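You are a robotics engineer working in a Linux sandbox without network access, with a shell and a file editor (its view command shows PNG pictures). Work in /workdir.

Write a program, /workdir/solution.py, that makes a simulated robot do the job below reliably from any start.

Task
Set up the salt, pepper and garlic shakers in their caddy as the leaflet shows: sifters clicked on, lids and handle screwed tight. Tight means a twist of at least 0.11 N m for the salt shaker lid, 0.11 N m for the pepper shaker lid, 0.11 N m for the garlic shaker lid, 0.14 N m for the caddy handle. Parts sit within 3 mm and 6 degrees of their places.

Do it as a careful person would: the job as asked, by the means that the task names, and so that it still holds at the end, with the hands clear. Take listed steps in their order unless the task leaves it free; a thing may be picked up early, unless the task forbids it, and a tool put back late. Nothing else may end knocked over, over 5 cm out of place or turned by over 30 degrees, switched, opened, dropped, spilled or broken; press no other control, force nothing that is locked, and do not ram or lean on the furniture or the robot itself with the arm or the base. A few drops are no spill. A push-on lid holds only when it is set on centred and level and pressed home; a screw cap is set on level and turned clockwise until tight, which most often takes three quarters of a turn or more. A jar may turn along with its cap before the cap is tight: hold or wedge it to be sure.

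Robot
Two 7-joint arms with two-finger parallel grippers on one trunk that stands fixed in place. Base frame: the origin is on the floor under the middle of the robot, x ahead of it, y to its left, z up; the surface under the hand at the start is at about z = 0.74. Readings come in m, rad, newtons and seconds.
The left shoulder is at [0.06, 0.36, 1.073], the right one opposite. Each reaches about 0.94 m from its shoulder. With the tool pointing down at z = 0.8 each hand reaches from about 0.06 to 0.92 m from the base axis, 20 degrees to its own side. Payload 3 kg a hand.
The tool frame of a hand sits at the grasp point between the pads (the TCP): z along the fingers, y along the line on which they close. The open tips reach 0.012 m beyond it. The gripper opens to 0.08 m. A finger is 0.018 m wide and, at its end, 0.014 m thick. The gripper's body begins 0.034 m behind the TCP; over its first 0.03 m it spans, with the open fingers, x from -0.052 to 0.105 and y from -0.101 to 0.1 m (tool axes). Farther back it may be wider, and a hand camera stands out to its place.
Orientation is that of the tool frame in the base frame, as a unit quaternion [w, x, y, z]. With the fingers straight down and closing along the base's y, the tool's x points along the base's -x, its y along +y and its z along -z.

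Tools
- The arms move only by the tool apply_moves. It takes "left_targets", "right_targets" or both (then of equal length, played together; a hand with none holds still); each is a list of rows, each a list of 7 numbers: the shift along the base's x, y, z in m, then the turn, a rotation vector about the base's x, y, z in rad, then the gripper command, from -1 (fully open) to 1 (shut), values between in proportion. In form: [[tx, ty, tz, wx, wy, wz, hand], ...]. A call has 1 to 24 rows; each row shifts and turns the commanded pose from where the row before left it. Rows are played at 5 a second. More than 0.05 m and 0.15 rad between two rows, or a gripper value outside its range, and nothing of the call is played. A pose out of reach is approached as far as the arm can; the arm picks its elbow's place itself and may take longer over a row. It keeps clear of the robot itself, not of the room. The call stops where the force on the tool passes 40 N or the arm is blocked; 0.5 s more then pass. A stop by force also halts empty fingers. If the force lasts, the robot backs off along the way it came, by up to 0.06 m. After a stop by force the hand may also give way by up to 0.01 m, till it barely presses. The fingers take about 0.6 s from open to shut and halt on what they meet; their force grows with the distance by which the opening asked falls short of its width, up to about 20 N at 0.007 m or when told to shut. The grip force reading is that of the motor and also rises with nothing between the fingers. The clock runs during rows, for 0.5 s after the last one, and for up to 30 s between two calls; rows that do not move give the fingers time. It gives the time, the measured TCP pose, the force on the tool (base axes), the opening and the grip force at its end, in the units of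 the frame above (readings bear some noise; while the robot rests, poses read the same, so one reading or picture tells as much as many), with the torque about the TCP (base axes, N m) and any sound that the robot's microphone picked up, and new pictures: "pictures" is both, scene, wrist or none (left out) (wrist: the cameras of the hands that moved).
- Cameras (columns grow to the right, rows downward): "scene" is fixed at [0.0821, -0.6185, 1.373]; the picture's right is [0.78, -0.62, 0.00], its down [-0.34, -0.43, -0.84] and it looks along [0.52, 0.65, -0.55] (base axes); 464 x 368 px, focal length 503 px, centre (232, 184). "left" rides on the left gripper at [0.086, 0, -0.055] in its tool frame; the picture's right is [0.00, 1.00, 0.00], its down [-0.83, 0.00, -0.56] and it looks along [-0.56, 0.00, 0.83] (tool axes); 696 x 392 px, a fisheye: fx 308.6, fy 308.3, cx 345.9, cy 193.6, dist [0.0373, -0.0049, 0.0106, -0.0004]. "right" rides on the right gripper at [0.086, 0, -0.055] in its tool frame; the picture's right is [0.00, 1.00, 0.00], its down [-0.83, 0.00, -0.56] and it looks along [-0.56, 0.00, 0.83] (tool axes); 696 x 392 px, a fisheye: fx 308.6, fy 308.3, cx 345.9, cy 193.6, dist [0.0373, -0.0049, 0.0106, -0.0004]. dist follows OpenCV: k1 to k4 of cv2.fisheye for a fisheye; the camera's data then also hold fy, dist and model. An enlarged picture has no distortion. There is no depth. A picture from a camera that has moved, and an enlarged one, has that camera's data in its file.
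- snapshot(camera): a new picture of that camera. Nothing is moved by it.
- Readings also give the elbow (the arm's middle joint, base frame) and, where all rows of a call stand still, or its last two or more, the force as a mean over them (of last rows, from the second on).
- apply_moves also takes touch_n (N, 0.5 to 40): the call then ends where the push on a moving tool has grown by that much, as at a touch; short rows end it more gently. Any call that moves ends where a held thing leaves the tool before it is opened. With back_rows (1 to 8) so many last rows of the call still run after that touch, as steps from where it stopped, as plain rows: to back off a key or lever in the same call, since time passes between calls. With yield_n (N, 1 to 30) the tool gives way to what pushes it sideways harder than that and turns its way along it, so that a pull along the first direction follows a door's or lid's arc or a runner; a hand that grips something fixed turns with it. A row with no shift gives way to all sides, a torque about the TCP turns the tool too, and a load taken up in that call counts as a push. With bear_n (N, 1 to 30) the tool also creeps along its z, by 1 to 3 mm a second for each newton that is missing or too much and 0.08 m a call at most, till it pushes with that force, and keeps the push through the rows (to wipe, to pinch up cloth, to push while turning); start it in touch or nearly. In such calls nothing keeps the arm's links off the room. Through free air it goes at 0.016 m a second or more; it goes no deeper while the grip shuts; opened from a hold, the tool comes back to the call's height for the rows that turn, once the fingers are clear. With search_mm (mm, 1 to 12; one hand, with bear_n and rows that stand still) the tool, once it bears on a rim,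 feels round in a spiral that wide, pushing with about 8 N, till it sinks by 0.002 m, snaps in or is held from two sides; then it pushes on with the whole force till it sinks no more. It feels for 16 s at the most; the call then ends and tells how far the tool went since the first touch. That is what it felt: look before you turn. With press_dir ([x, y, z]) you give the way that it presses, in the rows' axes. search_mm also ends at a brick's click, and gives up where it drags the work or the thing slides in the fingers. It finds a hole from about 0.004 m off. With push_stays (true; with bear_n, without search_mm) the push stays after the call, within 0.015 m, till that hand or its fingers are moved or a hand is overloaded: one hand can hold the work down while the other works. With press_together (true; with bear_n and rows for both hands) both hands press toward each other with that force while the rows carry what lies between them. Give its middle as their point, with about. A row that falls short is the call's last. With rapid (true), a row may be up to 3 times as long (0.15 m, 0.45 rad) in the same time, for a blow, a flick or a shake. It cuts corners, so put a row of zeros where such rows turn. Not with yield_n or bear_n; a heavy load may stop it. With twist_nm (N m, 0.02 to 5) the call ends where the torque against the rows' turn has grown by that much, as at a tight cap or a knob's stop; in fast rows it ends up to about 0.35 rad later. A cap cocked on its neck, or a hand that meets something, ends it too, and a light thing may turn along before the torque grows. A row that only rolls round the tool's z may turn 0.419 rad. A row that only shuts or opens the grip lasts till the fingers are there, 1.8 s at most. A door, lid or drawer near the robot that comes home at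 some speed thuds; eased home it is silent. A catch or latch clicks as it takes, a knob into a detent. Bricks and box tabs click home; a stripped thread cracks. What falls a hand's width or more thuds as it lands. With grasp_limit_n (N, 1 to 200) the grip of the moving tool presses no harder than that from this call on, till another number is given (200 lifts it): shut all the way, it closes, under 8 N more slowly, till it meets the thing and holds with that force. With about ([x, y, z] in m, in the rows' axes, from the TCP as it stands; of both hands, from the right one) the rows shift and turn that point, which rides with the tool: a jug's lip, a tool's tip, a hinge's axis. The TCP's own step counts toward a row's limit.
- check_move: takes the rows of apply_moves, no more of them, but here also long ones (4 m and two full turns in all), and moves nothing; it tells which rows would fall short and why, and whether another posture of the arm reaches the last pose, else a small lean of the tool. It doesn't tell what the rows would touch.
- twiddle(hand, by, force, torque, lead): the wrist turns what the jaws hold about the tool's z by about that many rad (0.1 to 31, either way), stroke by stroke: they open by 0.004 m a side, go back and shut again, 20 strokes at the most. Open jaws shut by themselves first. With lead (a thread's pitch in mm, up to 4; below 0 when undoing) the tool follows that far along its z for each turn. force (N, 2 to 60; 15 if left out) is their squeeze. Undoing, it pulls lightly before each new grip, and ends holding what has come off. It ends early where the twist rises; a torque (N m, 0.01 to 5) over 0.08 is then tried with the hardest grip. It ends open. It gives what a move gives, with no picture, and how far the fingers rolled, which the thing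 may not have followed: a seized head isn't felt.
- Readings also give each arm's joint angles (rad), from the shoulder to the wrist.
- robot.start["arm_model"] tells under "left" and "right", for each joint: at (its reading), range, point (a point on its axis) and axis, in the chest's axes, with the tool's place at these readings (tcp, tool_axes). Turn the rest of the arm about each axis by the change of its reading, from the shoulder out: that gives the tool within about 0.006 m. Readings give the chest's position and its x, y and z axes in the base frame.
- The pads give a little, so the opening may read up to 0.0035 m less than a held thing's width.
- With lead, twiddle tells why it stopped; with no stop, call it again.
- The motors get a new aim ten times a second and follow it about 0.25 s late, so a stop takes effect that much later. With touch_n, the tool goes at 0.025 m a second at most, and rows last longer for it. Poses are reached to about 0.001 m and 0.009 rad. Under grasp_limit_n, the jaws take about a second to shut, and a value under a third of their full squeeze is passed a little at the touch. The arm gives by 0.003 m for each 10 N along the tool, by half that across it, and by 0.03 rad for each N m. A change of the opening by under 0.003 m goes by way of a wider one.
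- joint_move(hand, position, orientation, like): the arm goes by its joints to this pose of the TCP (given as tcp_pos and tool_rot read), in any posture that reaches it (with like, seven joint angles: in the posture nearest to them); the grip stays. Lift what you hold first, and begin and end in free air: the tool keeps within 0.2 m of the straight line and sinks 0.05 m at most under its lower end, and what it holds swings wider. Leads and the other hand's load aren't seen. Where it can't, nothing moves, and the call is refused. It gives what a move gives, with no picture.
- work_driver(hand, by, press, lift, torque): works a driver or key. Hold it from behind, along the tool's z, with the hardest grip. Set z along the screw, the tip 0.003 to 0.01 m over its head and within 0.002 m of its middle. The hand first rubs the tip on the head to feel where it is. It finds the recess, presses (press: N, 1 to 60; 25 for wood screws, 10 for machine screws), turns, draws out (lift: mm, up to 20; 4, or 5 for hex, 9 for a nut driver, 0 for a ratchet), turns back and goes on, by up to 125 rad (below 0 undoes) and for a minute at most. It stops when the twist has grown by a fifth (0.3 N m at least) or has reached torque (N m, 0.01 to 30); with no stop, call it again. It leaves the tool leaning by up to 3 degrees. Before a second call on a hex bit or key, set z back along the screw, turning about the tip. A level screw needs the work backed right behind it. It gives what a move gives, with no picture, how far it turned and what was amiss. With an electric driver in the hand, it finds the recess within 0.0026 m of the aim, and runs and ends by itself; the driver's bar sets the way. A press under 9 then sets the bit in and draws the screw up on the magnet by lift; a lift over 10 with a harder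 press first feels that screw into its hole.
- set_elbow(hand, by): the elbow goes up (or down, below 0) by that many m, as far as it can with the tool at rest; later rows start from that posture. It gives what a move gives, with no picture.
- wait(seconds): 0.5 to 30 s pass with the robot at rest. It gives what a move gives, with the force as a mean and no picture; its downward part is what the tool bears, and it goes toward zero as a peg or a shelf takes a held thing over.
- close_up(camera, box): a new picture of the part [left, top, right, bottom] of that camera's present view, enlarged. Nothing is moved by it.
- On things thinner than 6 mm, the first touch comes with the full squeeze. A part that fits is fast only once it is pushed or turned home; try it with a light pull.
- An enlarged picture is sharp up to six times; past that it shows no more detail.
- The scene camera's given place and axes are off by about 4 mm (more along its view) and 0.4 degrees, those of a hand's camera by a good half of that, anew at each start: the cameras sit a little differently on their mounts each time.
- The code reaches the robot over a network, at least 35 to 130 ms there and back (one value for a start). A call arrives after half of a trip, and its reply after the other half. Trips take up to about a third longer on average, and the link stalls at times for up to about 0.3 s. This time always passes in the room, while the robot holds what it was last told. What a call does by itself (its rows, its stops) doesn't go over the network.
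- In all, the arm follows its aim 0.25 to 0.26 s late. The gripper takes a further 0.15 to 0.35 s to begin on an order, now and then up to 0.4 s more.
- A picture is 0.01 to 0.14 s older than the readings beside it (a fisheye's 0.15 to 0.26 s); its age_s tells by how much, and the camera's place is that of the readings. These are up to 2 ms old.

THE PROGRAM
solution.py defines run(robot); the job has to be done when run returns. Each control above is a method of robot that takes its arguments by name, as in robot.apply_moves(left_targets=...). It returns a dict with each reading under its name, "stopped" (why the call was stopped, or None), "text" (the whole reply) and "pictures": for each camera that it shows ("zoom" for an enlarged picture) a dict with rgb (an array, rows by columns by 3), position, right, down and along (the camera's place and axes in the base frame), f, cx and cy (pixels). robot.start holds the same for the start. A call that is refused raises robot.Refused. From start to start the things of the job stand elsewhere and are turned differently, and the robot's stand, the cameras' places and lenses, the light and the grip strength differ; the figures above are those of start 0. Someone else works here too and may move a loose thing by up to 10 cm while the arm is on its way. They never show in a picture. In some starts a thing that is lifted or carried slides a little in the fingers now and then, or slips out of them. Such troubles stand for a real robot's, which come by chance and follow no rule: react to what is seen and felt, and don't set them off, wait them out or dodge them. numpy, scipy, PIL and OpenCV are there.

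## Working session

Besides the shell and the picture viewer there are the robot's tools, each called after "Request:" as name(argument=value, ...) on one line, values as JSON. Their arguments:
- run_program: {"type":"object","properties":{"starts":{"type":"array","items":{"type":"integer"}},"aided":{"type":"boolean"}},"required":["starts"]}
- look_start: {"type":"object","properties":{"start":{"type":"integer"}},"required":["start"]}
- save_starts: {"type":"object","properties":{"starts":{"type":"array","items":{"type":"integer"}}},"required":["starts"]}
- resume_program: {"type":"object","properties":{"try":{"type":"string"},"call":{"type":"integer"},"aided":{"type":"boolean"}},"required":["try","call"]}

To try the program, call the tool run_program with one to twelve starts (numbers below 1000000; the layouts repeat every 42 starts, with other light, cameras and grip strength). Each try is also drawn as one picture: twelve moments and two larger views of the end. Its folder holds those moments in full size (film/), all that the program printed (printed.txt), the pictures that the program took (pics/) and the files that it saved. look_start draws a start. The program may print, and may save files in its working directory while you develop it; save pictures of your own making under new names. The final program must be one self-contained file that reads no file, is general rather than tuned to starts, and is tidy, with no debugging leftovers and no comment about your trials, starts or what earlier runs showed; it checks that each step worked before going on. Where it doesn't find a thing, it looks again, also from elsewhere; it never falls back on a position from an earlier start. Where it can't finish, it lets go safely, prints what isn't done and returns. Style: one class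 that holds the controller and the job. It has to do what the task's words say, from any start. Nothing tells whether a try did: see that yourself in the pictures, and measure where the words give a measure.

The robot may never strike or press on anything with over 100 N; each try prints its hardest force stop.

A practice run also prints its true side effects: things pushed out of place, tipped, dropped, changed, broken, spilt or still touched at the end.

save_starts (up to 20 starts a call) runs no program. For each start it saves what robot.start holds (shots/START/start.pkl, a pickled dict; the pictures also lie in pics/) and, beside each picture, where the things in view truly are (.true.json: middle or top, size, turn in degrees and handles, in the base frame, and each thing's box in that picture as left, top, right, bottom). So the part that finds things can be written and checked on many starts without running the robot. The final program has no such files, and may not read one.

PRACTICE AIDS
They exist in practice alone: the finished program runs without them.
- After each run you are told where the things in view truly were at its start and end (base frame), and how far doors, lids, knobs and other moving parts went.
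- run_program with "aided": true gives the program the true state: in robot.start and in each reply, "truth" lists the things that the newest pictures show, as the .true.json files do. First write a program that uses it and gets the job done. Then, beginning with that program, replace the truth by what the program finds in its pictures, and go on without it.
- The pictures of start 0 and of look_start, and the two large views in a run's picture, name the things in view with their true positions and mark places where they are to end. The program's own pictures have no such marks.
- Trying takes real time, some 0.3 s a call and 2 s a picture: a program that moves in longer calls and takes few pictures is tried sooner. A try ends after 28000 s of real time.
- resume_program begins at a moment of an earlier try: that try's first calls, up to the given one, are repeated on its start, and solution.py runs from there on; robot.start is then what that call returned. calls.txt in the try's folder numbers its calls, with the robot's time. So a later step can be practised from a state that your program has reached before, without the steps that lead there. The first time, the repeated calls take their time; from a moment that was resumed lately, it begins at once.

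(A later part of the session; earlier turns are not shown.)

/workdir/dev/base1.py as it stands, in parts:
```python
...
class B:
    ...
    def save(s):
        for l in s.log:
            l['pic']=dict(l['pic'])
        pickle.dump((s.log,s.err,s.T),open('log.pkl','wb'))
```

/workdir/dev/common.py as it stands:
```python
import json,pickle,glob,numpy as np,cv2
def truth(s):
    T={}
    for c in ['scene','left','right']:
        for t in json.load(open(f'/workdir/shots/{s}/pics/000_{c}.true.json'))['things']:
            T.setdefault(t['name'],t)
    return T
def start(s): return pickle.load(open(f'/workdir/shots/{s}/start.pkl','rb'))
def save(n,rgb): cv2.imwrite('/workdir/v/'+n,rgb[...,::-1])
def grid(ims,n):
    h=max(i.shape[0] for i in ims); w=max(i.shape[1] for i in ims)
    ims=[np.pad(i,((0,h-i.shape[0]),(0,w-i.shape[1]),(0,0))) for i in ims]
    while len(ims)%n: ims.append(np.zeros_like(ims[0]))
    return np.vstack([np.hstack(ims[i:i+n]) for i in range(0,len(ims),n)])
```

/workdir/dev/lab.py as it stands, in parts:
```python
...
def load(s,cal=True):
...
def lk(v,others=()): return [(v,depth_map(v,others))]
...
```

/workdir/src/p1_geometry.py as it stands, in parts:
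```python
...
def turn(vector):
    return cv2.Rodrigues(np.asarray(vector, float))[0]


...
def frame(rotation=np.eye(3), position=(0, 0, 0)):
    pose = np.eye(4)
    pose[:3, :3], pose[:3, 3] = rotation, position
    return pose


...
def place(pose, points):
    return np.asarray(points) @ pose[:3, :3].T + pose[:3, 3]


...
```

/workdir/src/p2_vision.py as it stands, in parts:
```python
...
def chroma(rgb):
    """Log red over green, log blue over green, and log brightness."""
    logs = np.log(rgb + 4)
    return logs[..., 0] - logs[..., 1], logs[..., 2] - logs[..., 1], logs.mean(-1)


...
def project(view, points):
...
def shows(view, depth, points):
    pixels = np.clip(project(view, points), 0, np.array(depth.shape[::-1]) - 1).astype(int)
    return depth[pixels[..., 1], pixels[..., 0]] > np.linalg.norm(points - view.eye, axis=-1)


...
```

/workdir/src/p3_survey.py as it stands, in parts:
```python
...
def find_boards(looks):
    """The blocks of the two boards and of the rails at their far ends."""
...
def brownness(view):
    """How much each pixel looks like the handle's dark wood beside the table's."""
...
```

View /workdir/v/a.png

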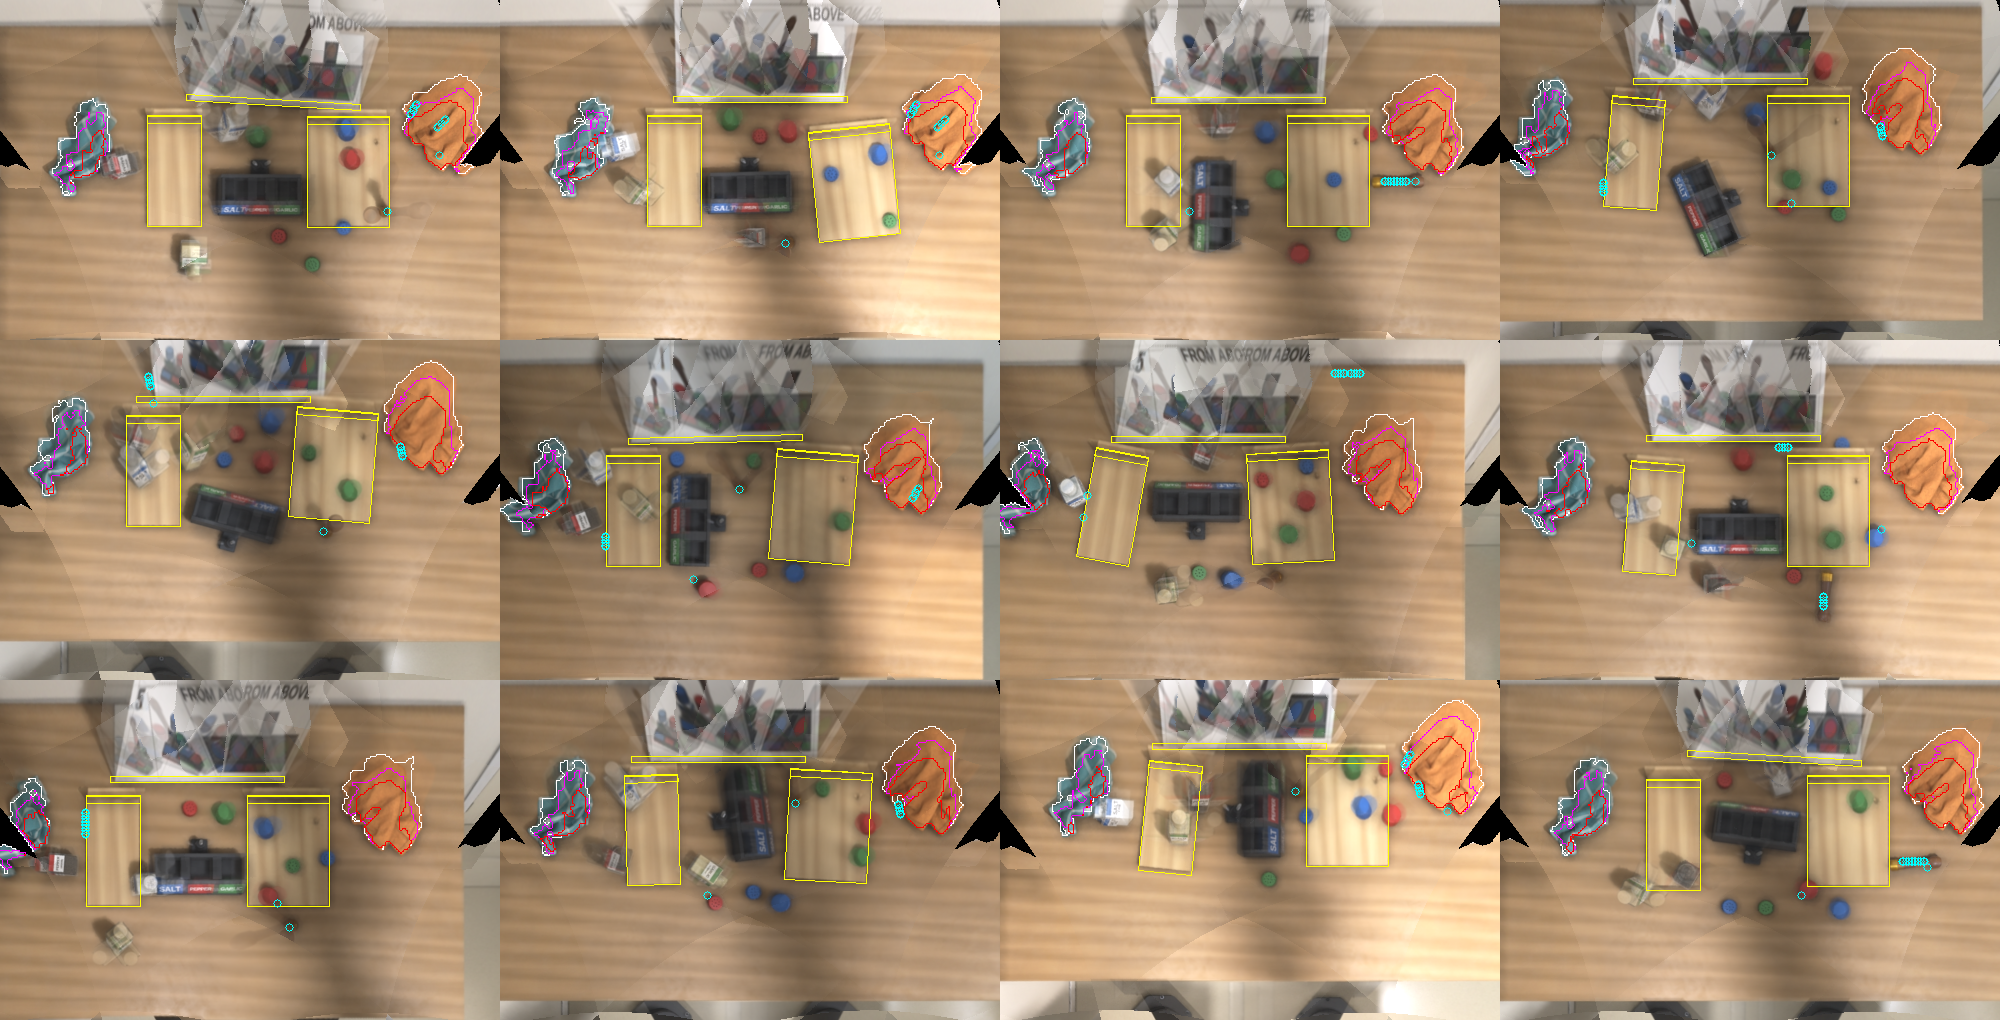

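```bash
cd /workdir/dev; sed -i '/print(half, score)/d' ../src/p3_survey.py; cat > t15.py <<'E'
from lab import *
ims=[]
for s in (23,16,35,19,0,41):
    log,T,M=load(s); L=[lk(l['view'])[0] for l in log if l['tag']=='survey']; c=np.array(T['caddy handle']['centre'])
    row=[]
    for v,d in sorted(L,key=lambda l:np.linalg.norm(l[0].eye-c)+(not shows(*l,c[None])[0]))[:3]:
        u=project(v,c); cr=lambda im: cv2.resize(cv2.getRectSubPix(im,(130,130),tuple(u)),(200,200),interpolation=cv2.INTER_CUBIC)
        row+=[cr(np.clip(v.rgb*1.5,0,255).astype('u1')),cr(np.dstack([(brownness(v)*255).astype('u1')]*3))]
        if s==23: print([np.round(x,2) for x in chroma(cv2.getRectSubPix(v.rgb,(1,1),tuple(project(v,c+UP*.02))))])
    ims+=row
save('a.png',grid(ims,6))
log,T,M=load(0); L=[lk(l['view'])[0] for l in log if l['tag']=='survey']; B=find_boards(L); t=T['seasoning leaflet']; print(T['shaker lid board'],t)
P=frame(turn(UP*np.radians(t['yaw']+90)),[*t['centre'][:2],TABLE]); out=[]
bt=T['shaker lid board']; Q=frame(turn(UP*np.radians(bt['yaw']+90)),[*bt['centre'][:2],TABLE])
for v,d in (L[5],L[3]):
    im=cv2.resize(np.clip(v.rgb*1.5,0,255).astype('u1'),None,fx=2,fy=2,interpolation=cv2.INTER_CUBIC)
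    pts=[place(P,np.array([-96.5+z/1.97,y,z])*MM) for z in range(0,265,10) for y in(-210,210)]+[place(Q,np.array([x,y,z])*MM) for x in(135,123) for y in range(-100,101,10) for z in(39,)]+[place(Q,np.array([85,-68,z])*MM) for z in (9,25)]
    for u in project(v,np.array(pts)): cv2.circle(im,tuple((u*2+.5).round().astype(int).tolist()),1,(255,255,0),-1)
    out.append(im)
save('b.png',grid(out,1))
E
python3 t15.py
```

```text
[array([[0.29]], dtype=float32), array([[-0.21]], dtype=float32), array([[4.09]], dtype=float32)]
[array([[0.34]], dtype=float32), array([[-0.32]], dtype=float32), array([[4.04]], dtype=float32)]
[array([[0.34]], dtype=float32), array([[-0.29]], dtype=float32), array([[4.1]], dtype=float32)]
{'name': 'shaker lid board', 'centre': [0.67, -0.247, 0.759], 'size': [0.2, 0.27, 0.039], 'yaw': -90.0, 'tilt': 0, 'foot_top_z': [0.74, 0.779]} {'name': 'seasoning leaflet', 'centre': [0.934, -0.067, 0.873], 'size': [0.42, 0.193, 0.265], 'yaw': -94.0, 'tilt': 0, 'foot_top_z': [0.74, 1.005]}
```

View /workdir/v/a.png

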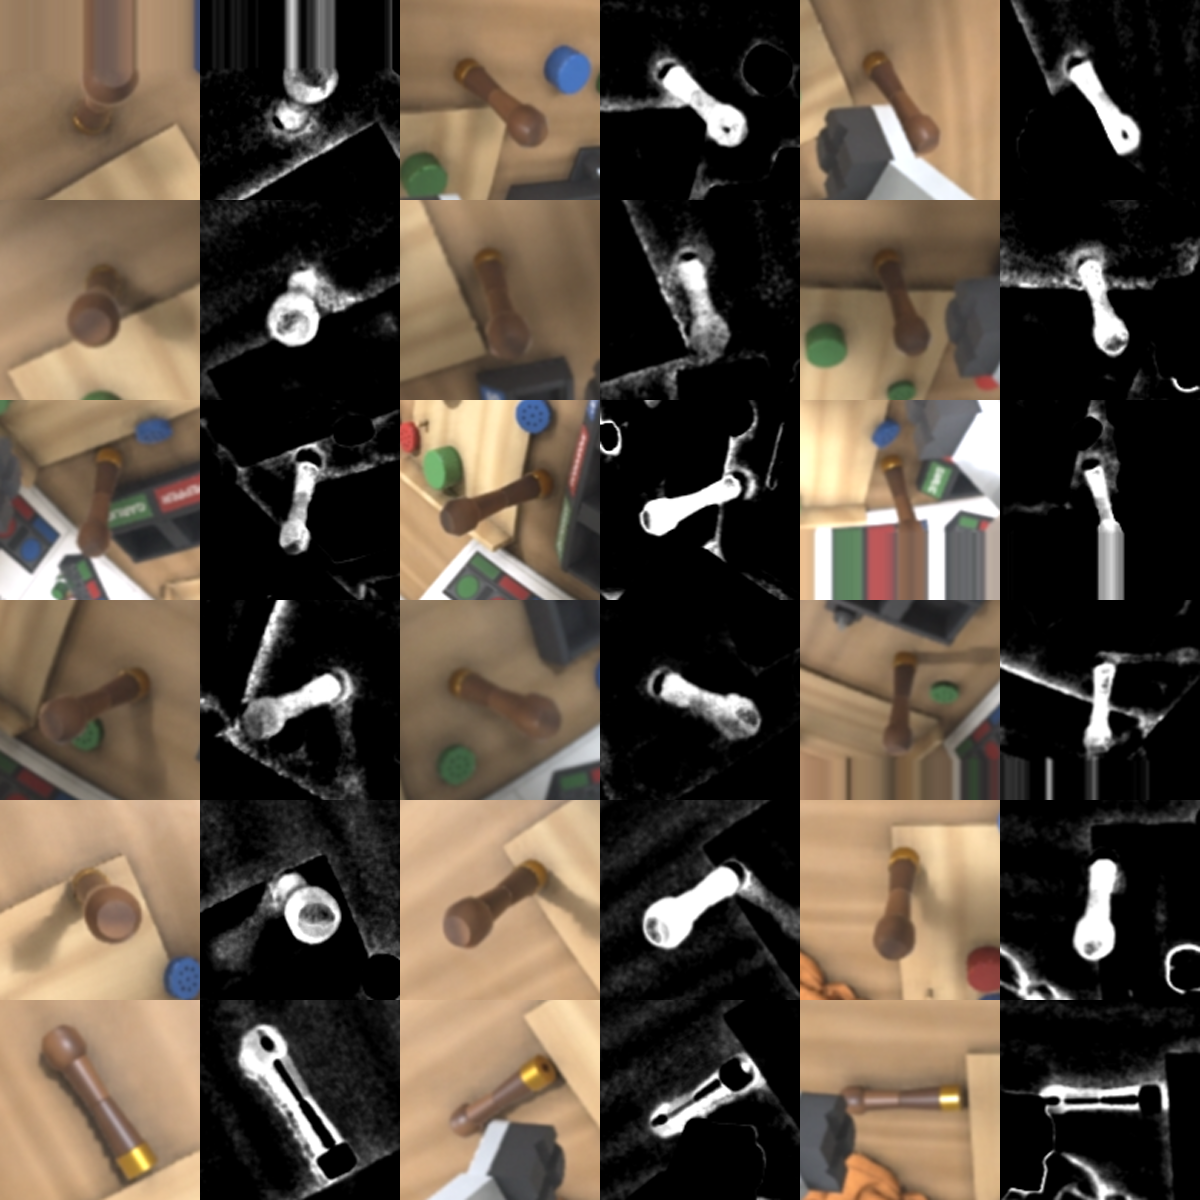

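View /workdir/v/b.png

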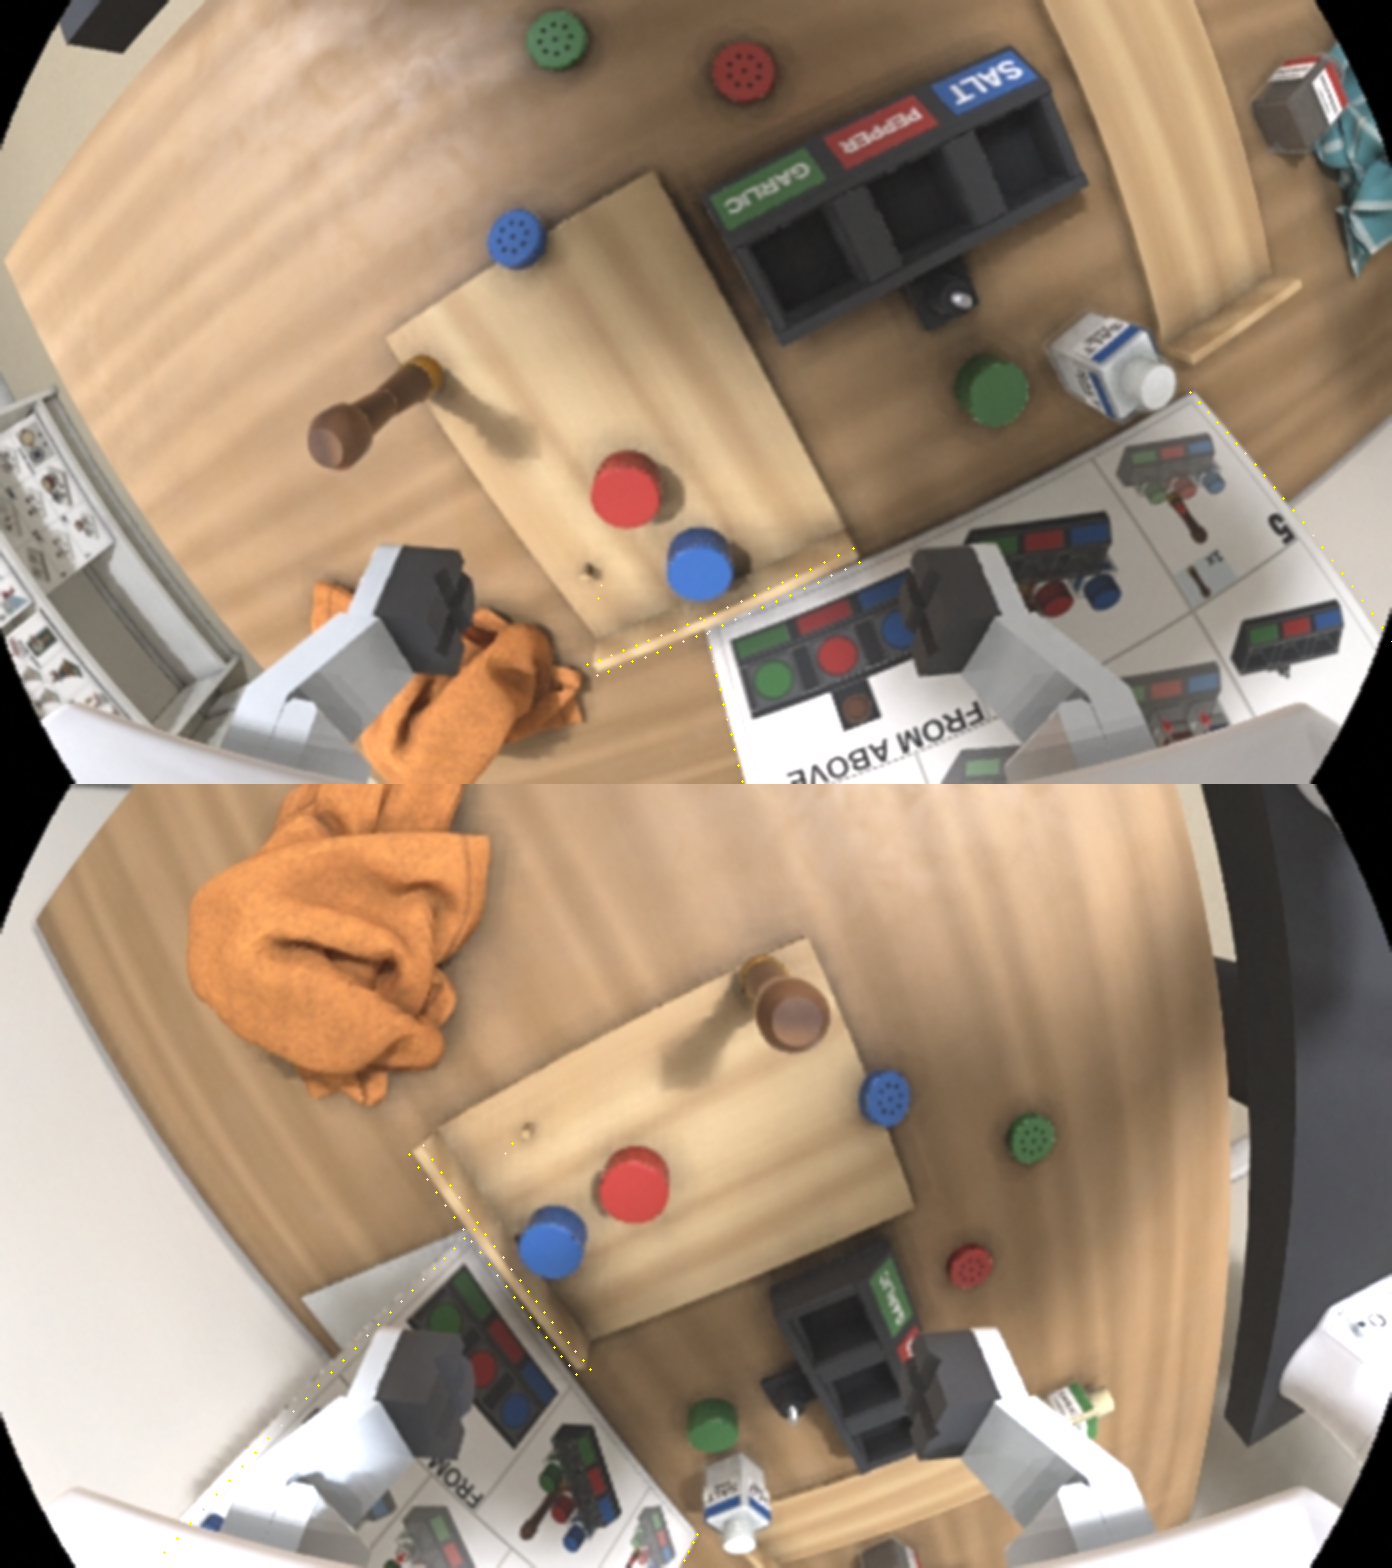

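```bash
cd /workdir && ls src dev && cat src/p1_geometry.py
```

```text
dev:
base0.py
base1.py
c1.py
common.py
he0.npy
lab.py
m1.py
m2.py
m3.py
m4.py
m5.py
meas.py
pad150.npy
pad432.npy
refine.py
show1.py
t1.py
t10.py
t11.py
t12.py
t13.py
t14.py
t15.py
t2.py
t3.py
t4.py
t5.py
t6.py
t7.py
t8.py
t9.py

src:
p1_geometry.py
p2_vision.py
p3_survey.py
"""Sets up the salt, pepper and garlic shakers in their caddy, as the leaflet shows.

The hand cameras find every part by fitting the outline of its shape to the edges in
the pictures. Grasps are chosen on a height map of the table. Lengths are in metres,
except in the tables of shapes, and poses are 4 x 4 matrices in the base frame.
"""
from itertools import product
from types import SimpleNamespace

import cv2
import numpy as np
from scipy.spatial.transform import Rotation

MM = 0.001
TABLE = 0.74
UP = np.array([0.0, 0.0, 1.0])
SIDE = {'left': 1, 'right': -1}
SPICES = ('salt', 'pepper', 'garlic')

# What lies inside an edge: a spice's colour in print, that colour in glossy plastic (add GLOSSY),
# something dark, or anything at all.
BLUE, RED, GREEN, GLOSSY, DARK, ANY = 0, 1, 2, 3, 6, 7
WOOD = (0.19, -0.25)
COLOUR = dict(zip(SPICES, (BLUE, RED, GREEN)))

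# Shapes, in mm. A part's frame has its origin in the middle of its base and z along its axis.
# Round parts are given as (height, radius) from the base up.
PROFILE = {
    'sifter': [(0, 17.3), (9.8, 17.45), (11, 16.3)],
    'lid': [(0, 21.65), (24.3, 21.55), (27, 18.8)],
    'handle': [(0, 13.25), (17.7, 13.35), (18, 12.45), (59.3, 8.75), (95, 10.9), (101, 14.85), (116, 14.85),
               (123, 9.9)],
}
HEIGHT = {'jar': 0.092, 'sifter': 0.011, 'lid': 0.027, 'handle': 0.123, 'caddy': 0.044, 'pads': 0}
LABEL = SimpleNamespace(plane=23.3, half=18.0, foot=32.3, band=54.4, top=65.35)
FILLING = SimpleNamespace(radius=13.35, z=89.6)
# The caddy's x runs from the salt's pocket to the garlic's, its y from the labels to the stud.
POCKET = {spice: np.array([x, -9, 11]) * MM for spice, x in zip(SPICES, (-72, 0, 72))}
STUD = np.array([0, 50.9, 30.5]) * MM
TAG = SimpleNamespace(half=30.0, low=(-65.6, 21.2), high=(-45.2, 37.1))
RIM = SimpleNamespace(z=39.55, back=24.75, end=105.3, pocket=26.45)
STUD_PROFILE = [(0, 3), (13.2, 3)]
# The straight edges of an open finger's dark pad, in the tool frame.
PAD_LINES = np.array([[(9, 49.5, 10.19), (9, 41.5, 10.02)], [(9, 49.36, -4.5), (9, 49.24, 8.5)],
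                      [(-8, 48.16, -5), (8, 48.17, -5)], [(-9, 40.5, -4.46), (-9, 47.5, -4.67)]])
# The hand camera's nominal pose in the tool frame.
MOUNT = np.array([[0, -0.82698, -0.56223, 0.0857], [1, 0, 0, 0], [0, -0.56223, 0.82698, -0.0542], [0, 0, 0, 1]])


# ---------------------------------------------------------------- geometry

def unit(v):
    return v / np.maximum(np.linalg.norm(v, axis=-1, keepdims=True), 1e-12)


def wrap(angle):
    return (angle + np.pi) % (2 * np.pi) - np.pi


def turn(vector):
    return cv2.Rodrigues(np.asarray(vector, float))[0]


def turn_vector(matrix):
    return Rotation.from_matrix(matrix).as_rotvec()


def swing(a, b):
    """The shortest turn, as a vector, from direction a to direction b."""
    normal = np.cross(a, b)
    if np.linalg.norm(normal) < 1e-9:
        normal = np.cross(a, [0.6, 0.8, 0.1]) * 1e-9
    return unit(normal) * np.arctan2(np.linalg.norm(normal), a @ b)


def frame(rotation=np.eye(3), position=(0, 0, 0)):
    pose = np.eye(4)
    pose[:3, :3], pose[:3, 3] = rotation, position
    return pose


def moved(pose, shift):
    return frame(pose[:3, :3], pose[:3, 3] + shift)


def turned(pose, vector, about):
    rotation = turn(vector)
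    return frame(rotation @ pose[:3, :3], about + rotation @ (pose[:3, 3] - about))


def place(pose, points):
    return np.asarray(points) @ pose[:3, :3].T + pose[:3, 3]


def local(pose, points):
    return (np.asarray(points) - pose[:3, 3]) @ pose[:3, :3]


def tilt(pose):
    return np.arccos(np.clip(pose[2, 2], -1, 1))


def middle(kind, pose):
    return place(pose, UP * HEIGHT[kind] / 2)


def ring(count):
    angles = np.arange(count) * 2 * np.pi / count
    return np.column_stack([np.cos(angles), np.sin(angles), np.zeros(count)])


def box(xs, ys, zs):
    return np.array(list(product(xs, ys, zs)), float) * MM


def drum(radius, low, high):
    return np.vstack([ring(12) * radius + UP * z for z in (low, high)]) * MM


def blocks(kind):
    """A part as a few convex blocks, each given by its corners."""
    if kind == 'caddy':
        return [box((-106, 106), (-55, 25), (0, 40)), box((-106, 106), (-69, -55), (0, 30)),
                box((-19, 19), (25, 69), (0, 11)), drum(11, 0, 44) + STUD * [1, 1, 0]]
    if kind == 'jar':
        return [box((-23, 23), (-23, 23), (0, 71)), drum(17, 71, 92)]
    if kind == 'handle':
        return [drum(12, 0, 85), drum(15, 85, 123)]
    return [drum(PROFILE[kind][0][1], 0, HEIGHT[kind] / MM)]


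def resting(kind, pose, level=TABLE):
    """The pose, raised or lowered until the part stands on the given level."""
    return moved(pose, UP * (level - place(pose, np.vstack(blocks(kind)))[:, 2].min()))


def gripper_blocks(opening):
    """The two pads, the two upper fingers, and the body with the camera, in the tool frame."""
    w = opening / 2 / MM
    pad = box((-9, 9), (w, w + 14.5), (-9, 12.5))
    finger = box((-11, 11), (w + 2, w + 17), (-38, -9))
    finger[::2, 1] += 10 * MM
    mirror = [1, -1, 1]
    return [pad, pad * mirror, finger, finger * mirror,
            box((-23, 23), (-103, 103), (-120, -34)), box((-53, -23), (-10, 10), (-92, -34)),
            box((73, 110), (-15, 15), (-88, -44)), box((23, 110), (-15, 15), (-100, -65)),
            box((-47, 47), (-47, 47), (-200, -110))]
```

```bash
cd /workdir && cat src/p2_vision.py
```

```text
# ---------------------------------------------------------------- pictures

def chroma(rgb):
    """Log red over green, log blue over green, and log brightness."""
    logs = np.log(rgb + 4)
    return logs[..., 0] - logs[..., 1], logs[..., 2] - logs[..., 1], logs.mean(-1)


def tints(rgb):
    """How blue, red and green each pixel is, from 0 to 1."""
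    a, b, _ = chroma(rgb)
    pure = np.stack([1.5 * np.minimum(b, -a), np.minimum(a, a + 1.5 * b), 1.5 * np.minimum(-a, -b)], -1)
    return np.clip((pure - 0.05) / 0.4, 0, 1)


def features(rgb):
    """For each kind of edge but the last, a value that falls across it from the inside out."""
    a, b, light = chroma(rgb)
    off_wood = (np.stack([a, b], -1) - WOOD) @ [[-0.7, 0.7, -0.85], [0.7, 0.7, -0.5]]
    pure = tints(rgb)
    return np.concatenate([pure, 0.7 * np.clip(off_wood / 0.25, 0, 1) + 0.45 * pure, -2 * light[..., None]], -1)


def white_balance(pictures):
    """Gains that give the wood, which fills most of these pictures, its usual colour."""
    a, b, _ = chroma(np.concatenate([p['rgb'][::3, ::3] for p in pictures]).astype('f4'))
    wood = (a - b > 0.25) & (a - b < 0.8)
    return np.exp([WOOD[0] - np.median(a[wood]), 0, WOOD[1] - np.median(b[wood])]).astype('f4')


def make_view(picture, gains, camera, hiding=()):
    """A picture with its camera's pose and the blocks of the hand that hide parts of it."""
    return SimpleNamespace(
        rgb=cv2.GaussianBlur(picture['rgb'].astype('f4') * gains, (0, 0), 0.7),
        pose=camera, eye=camera[:3, 3], dist=picture.get('dist'), hiding=hiding,
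        focal=np.array([picture['f'], picture.get('fy', picture['f'])]),
        centre=np.array([picture['cx'], picture['cy']]) - 0.5)


def fisheye_factor(view, angle):
    return np.polyval([*view.dist[::-1], 1], angle ** 2)


def project(view, points):
    p = local(view.pose, points)
    if view.dist is None:
        scale = 1 / np.maximum(p[..., 2], 1e-3)
    else:
        off_axis = np.hypot(p[..., 0], p[..., 1]) + 1e-12
        angle = np.arctan2(off_axis, p[..., 2])
        scale = angle * fisheye_factor(view, np.minimum(angle, 1.3)) / off_axis
    return p[..., :2] * scale[..., None] * view.focal + view.centre


def on_level(view, pixels, z):
    """Where the rays through pixels meet the height z."""
    xy = (np.asarray(pixels) - view.centre) / view.focal
    if view.dist is not None:
        angle = radius = np.linalg.norm(xy, axis=-1, keepdims=True) + 1e-12
        for _ in range(5):
            angle = radius / fisheye_factor(view, angle)
        xy = xy * np.tan(np.minimum(angle, 1.5)) / radius
    rays = np.concatenate([xy, np.ones_like(xy[..., :1])], -1) @ view.pose[:3, :3].T
    return view.eye + rays * (z - view.eye[2]) / np.minimum(rays[..., 2:], -1e-3)


def sample(image, pixels):
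    grid = np.ascontiguousarray(pixels, 'f4')
    return cv2.remap(image, grid, None, cv2.INTER_LINEAR, borderMode=cv2.BORDER_REPLICATE)


def depth_map(view, others=()):
    """For each pixel, the distance of the nearest block before it; zero outside the lens."""
    depth = np.full(view.rgb.shape[:2], np.inf, 'f4')
    ranked = [(np.linalg.norm(b.mean(0) - view.eye), b) for b in others]
    ranked += [(0, b) for b in view.hiding]
    for distance, block in sorted(ranked, key=lambda entry: -entry[0]):
        if local(view.pose, block)[:, 2].min() > 0.01:
            hull = cv2.convexHull(np.round(project(view, block)).astype('i4'))
            cv2.fillConvexPoly(depth, hull, float(distance))
    if view.dist is not None:
        rows, columns = np.ogrid[:depth.shape[0], :depth.shape[1]]
        depth[np.hypot(columns - view.centre[0], rows - view.centre[1]) > 1.1 * view.focal[0]] = 0
    depth[[0, -1]] = depth[:, [0, -1]] = 0
    return cv2.erode(depth, np.ones((7, 7)))


def shows(view, depth, points):
    pixels = np.clip(project(view, points), 0, np.array(depth.shape[::-1]) - 1).astype(int)
    return depth[pixels[..., 1], pixels[..., 0]] > np.linalg.norm(points - view.eye, axis=-1)


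# ---------------------------------------------------------------- outlines
# An outline is an array with a row for each edge point: its place, the edge's direction
# (the inside lies to the left of it), and what the inside looks like.

def edge_rows(points, directions, inside):
    return np.column_stack([points, unit(directions), np.broadcast_to(inside, len(points))])


def path_edges(corners, inside, spacing=3):
    """Edge points along a path through corners given in mm."""
    rows = []
    for a, b in zip(np.array(corners[:-1], float), np.array(corners[1:], float)):
        length = np.linalg.norm(b - a)
        steps = np.linspace(1.5 / length, 1 - 1.5 / length, int(length / spacing) + 1)[:, None]
        rows.append(edge_rows((a + (b - a) * steps) * MM, np.tile(b - a, (len(steps), 1)), inside))
    return np.vstack(rows)


def circle_edges(radius, z, inside, count, sense=1):
    spokes = ring(count)
    return edge_rows((spokes * radius + UP * z) * MM, sense * np.cross(UP, spokes), inside)


def silhouette(profile, eye, inside):
    """The outline of a round part seen from eye, without what the part itself hides."""
    z, r = np.array(profile, float).T * MM
    spokes = ring(int(10 + 1.8 * r.max() / MM))
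    slope = np.diff(r) / np.diff(z)
    facing = (spokes @ eye)[:, None] - r[:-1] - slope * (eye[2] - z[:-1]) > 0
    facing = np.column_stack([np.full(len(spokes), eye[2] < z[0]), facing,
                              np.full(len(spokes), eye[2] > z[-1])])
    i, k = np.nonzero(facing[:, 1:] != facing[:, :-1])
    points = [spokes[i] * r[k, None] + UP * z[k, None]]
    directions = [np.cross(UP, spokes[i]) * np.where(facing[i, k + 1], 1, -1)[:, None]]
    heights = np.arange(z[0] + 1.2 * MM, z[-1] - MM, 2.5 * MM)
    k = np.searchsorted(z, heights) - 1
    radii = np.interp(heights, z, r)
    cosine = (radii + slope[k] * (eye[2] - heights)) / max(np.hypot(*eye[:2]), 1e-6)
    side = np.abs(cosine) < 0.97
    for sense in (1, -1):
        angle = np.arctan2(eye[1], eye[0]) + sense * np.arccos(cosine[side])
        out = np.column_stack([np.cos(angle), np.sin(angle), 0 * angle])
        points.append(out * radii[side, None] + UP * heights[side, None])
        directions.append(sense * (out * slope[k][side, None] + UP))
    points, directions = np.vstack(points), np.vstack(directions)
    rays = eye - points
    along = (np.r_[z, heights] - points[:, 2:]) / (rays[:, 2:] + 1e-12)
    miss = np.linalg.norm(points[:, None, :2] + along[..., None] * rays[:, None, :2], axis=2) - np.r_[r, radii]
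    free = miss.min(1) > -0.05 * MM
    return edge_rows(points[free], directions[free], inside)


def jar_face(colour):
    y, x = -LABEL.plane, LABEL.half
    band = [(-x, y, LABEL.band), (x, y, LABEL.band), (x, y, LABEL.top), (-x, y, LABEL.top)]
    paper = [band[0], (-x, y, LABEL.foot), (x, y, LABEL.foot), band[1]]
    return np.vstack([path_edges(band + band[:1], colour, 2.5), path_edges(paper, ANY, 5)])


def caddy_tags():
    rows = []
    for spice in SPICES:
        left, right = POCKET[spice][0] / MM + np.array([-1, 1]) * TAG.half
        corners = [(left, *TAG.low), (right, *TAG.low), (right, *TAG.high), (left, *TAG.high)]
        rows.append(path_edges(corners + corners[:1], COLOUR[spice], 4))
    return np.vstack(rows)


def caddy_rim():
    x, y, z = RIM.end, RIM.back, RIM.z
    square = RIM.pocket * np.array([(1, 1, 0), (-1, 1, 0), (-1, -1, 0), (1, -1, 0), (1, 1, 0)])
    paths = [[(x, -34, z), (x, y, z), (-x, y, z), (-x, -34, z)]]
    paths += [square + [*pocket[:2] / MM, z] for pocket in POCKET.values()]
    return np.vstack([path_edges(path, ANY, 6) for path in paths])


PAD_EDGES = np.vstack([path_edges(line, DARK, 0.8) for line in [*PAD_LINES, *PAD_LINES[:, ::-1] * [1, -1, 1]]])
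JAR_FACES = {colour: jar_face(colour) for colour in COLOUR.values()}
CADDY_TAGS = caddy_tags()
CADDY_RIM = caddy_rim()


def outline(kind, colour, eye):
    """The edges of a part that face eye, all in the part's frame."""
    rows = [np.zeros((0, 7))]
    if kind == 'pads':
        rows.append(PAD_EDGES)
    elif kind == 'caddy':
        if unit(eye - CADDY_TAGS[:, :3].mean(0)) @ [0, -0.62, 0.79] > 0.2:
            rows.append(CADDY_TAGS)
        stud = silhouette(STUD_PROFILE, eye - STUD, DARK)
        rows += [CADDY_RIM, edge_rows(stud[:, :3] + STUD, -stud[:, 3:6], DARK)]
    elif kind == 'jar':
        face = JAR_FACES[colour]
        for quarter in range(4):
            rotation = turn(UP * quarter * np.pi / 2)
            if unit(eye @ rotation - face[0, :3] * [0, 1, 1])[1] < -0.15:
                rows.append(edge_rows(face[:, :3] @ rotation.T, face[:, 3:6] @ rotation.T, face[:, 6]))
        if unit(eye - UP * HEIGHT[kind])[2] > 0.4:
            rows.append(circle_edges(FILLING.radius, FILLING.z, ANY, 24))
    else:
        rows.append(silhouette(PROFILE[kind], eye, ANY if kind == 'handle' else colour + GLOSSY))
        if kind == 'handle':
            collar = circle_edges(*PROFILE[kind][2][::-1], ANY, 32)
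            rows.append(collar[unit(collar[:, :2]) @ unit(eye - UP * collar[0, 2])[:2] > 0.2])
        if kind == 'sifter' and eye[2] > 0.04:
            rows.append(circle_edges(1.7, HEIGHT[kind] / MM, colour, 8, sense=-1))
    return np.vstack(rows)


# ---------------------------------------------------------------- fitting

def find_edges(view, depth, pose, edges, reach):
    """Seeks the picture's edge across each point of an outline, up to reach away.

    Returns the points in view, their outward normals, the edges' offsets along these,
    how clear each edge is (0 to 1), the size of a pixel there and the kind of each edge.
    """
    points = place(pose, edges[:, :3])
    keep = shows(view, depth, points)
    points, edges = points[keep], edges[keep]
    if not len(points):
        return (points, points, *np.zeros((4, 0)))
    inside = edges[:, 6].astype(int)
    normals = unit(np.cross(edges[:, 3:6] @ pose[:3, :3].T, view.eye - points))
    pixels = project(view, points)
    across = project(view, points + normals * MM) - pixels
    pixel = MM / np.linalg.norm(across, axis=1)
    span = max(reach / np.median(pixel), 1.5)
    step = max(span / 24, 0.75, 0.12 * MM / np.median(pixel))
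    count = int(np.ceil(span / step))
    offsets = np.arange(-count - 3, count + 4) * step
    rgb = sample(view.rgb, pixels[:, None] + unit(across)[:, None] * offsets[:, None])
    rise = np.linalg.norm(rgb[:, 2:] - rgb[:, :-2], axis=2)
    rows = np.arange(len(points))
    value, logs = features(rgb)[rows, :, np.minimum(inside, DARK)], np.log(rgb + 12)
    fall = np.where((inside == ANY)[:, None], 3 * np.abs(logs[:, 1:-5] - logs[:, 5:-1]).max(2),
                    value[:, :-6] - value[:, 6:])
    fall = np.clip(fall, 0, 1) * ((rise[:, 2:-2] >= rise[:, 1:-3]) & (rise[:, 2:-2] >= rise[:, 3:-1]))
    best = np.argmax(fall * rise[:, 2:-2] ** 0.2 / (1 + (offsets[3:-3] / span) ** 2), axis=1)
    clear = np.clip(fall[rows, best] / 0.2 - 0.4, 0, 1)
    before, peak, after = (rise[rows, best + k] for k in (1, 2, 3))
    fraction = np.clip((after - before) / np.maximum(2 * (2 * peak - before - after), 1e-6), -0.5, 0.5)
    return points, normals, (offsets[best + 3] + fraction * step) * pixel, clear, pixel, inside


def robust_step(rows, offsets, weights, scale, stiffness, drift):
    """The change of pose that meets most offsets, under a prior from which it has drifted so far."""
    step = np.zeros(6)
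    for width in (3, 1.5, 1):
        w = weights / (1 + ((offsets - rows @ step) / (scale * width)) ** 2) ** 2
        step = np.linalg.solve((rows.T * w) @ rows + stiffness, (rows.T * w) @ offsets - stiffness @ drift)
    return step


LOOSE = (0.03, 0.03, 0.03, 0.5, 0.5, 0.5)
LEVEL = (0.03, 0.03, 0.002, 1e-3, 1e-3, 0.5)


def fit(looks, kind, colour, pose, reaches, spread=LOOSE, axes=np.eye(3)):
    """Fits an outline to looks, pairs of a view and its depth map, seeking edges within reaches (mm).

    spread is how far the pose may be off, as shifts and turns along axes. Returns the pose,
    the share of the outline in view that lies on edges, and the number of such points.
    """
    basis = np.kron(np.eye(2), axes)
    stiffness = basis @ np.diag(np.array(spread) ** -2.0) @ basis.T
    drift = np.zeros(6)
    for reach in reaches:
        found = [find_edges(view, depth, pose, outline(kind, colour, local(pose, view.eye)), reach * MM)
                 for view, depth in looks]
        points, normals, offsets, clear, pixel, inside = map(np.concatenate, zip(*found))
        if clear.sum() < 6:
            return pose, 0.0, 0.0
        centre = middle(kind, pose)
        rows = np.hstack([normals, np.cross(points - centre, normals)])
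        scale = np.maximum(reach * MM / 2.5, pixel)
        step = robust_step(rows, offsets, clear / scale ** 2, scale, stiffness, drift)
        pose, drift = moved(turned(pose, step[3:], centre), step[:3]), drift + step
    met = clear * (np.abs(offsets - rows @ step) < 0.25 * MM + 0.6 * pixel)
    counted = inside == colour if kind == 'jar' else inside >= 0
    return pose, met[counted].sum() / max(counted.sum(), 20), met[counted].sum()
```

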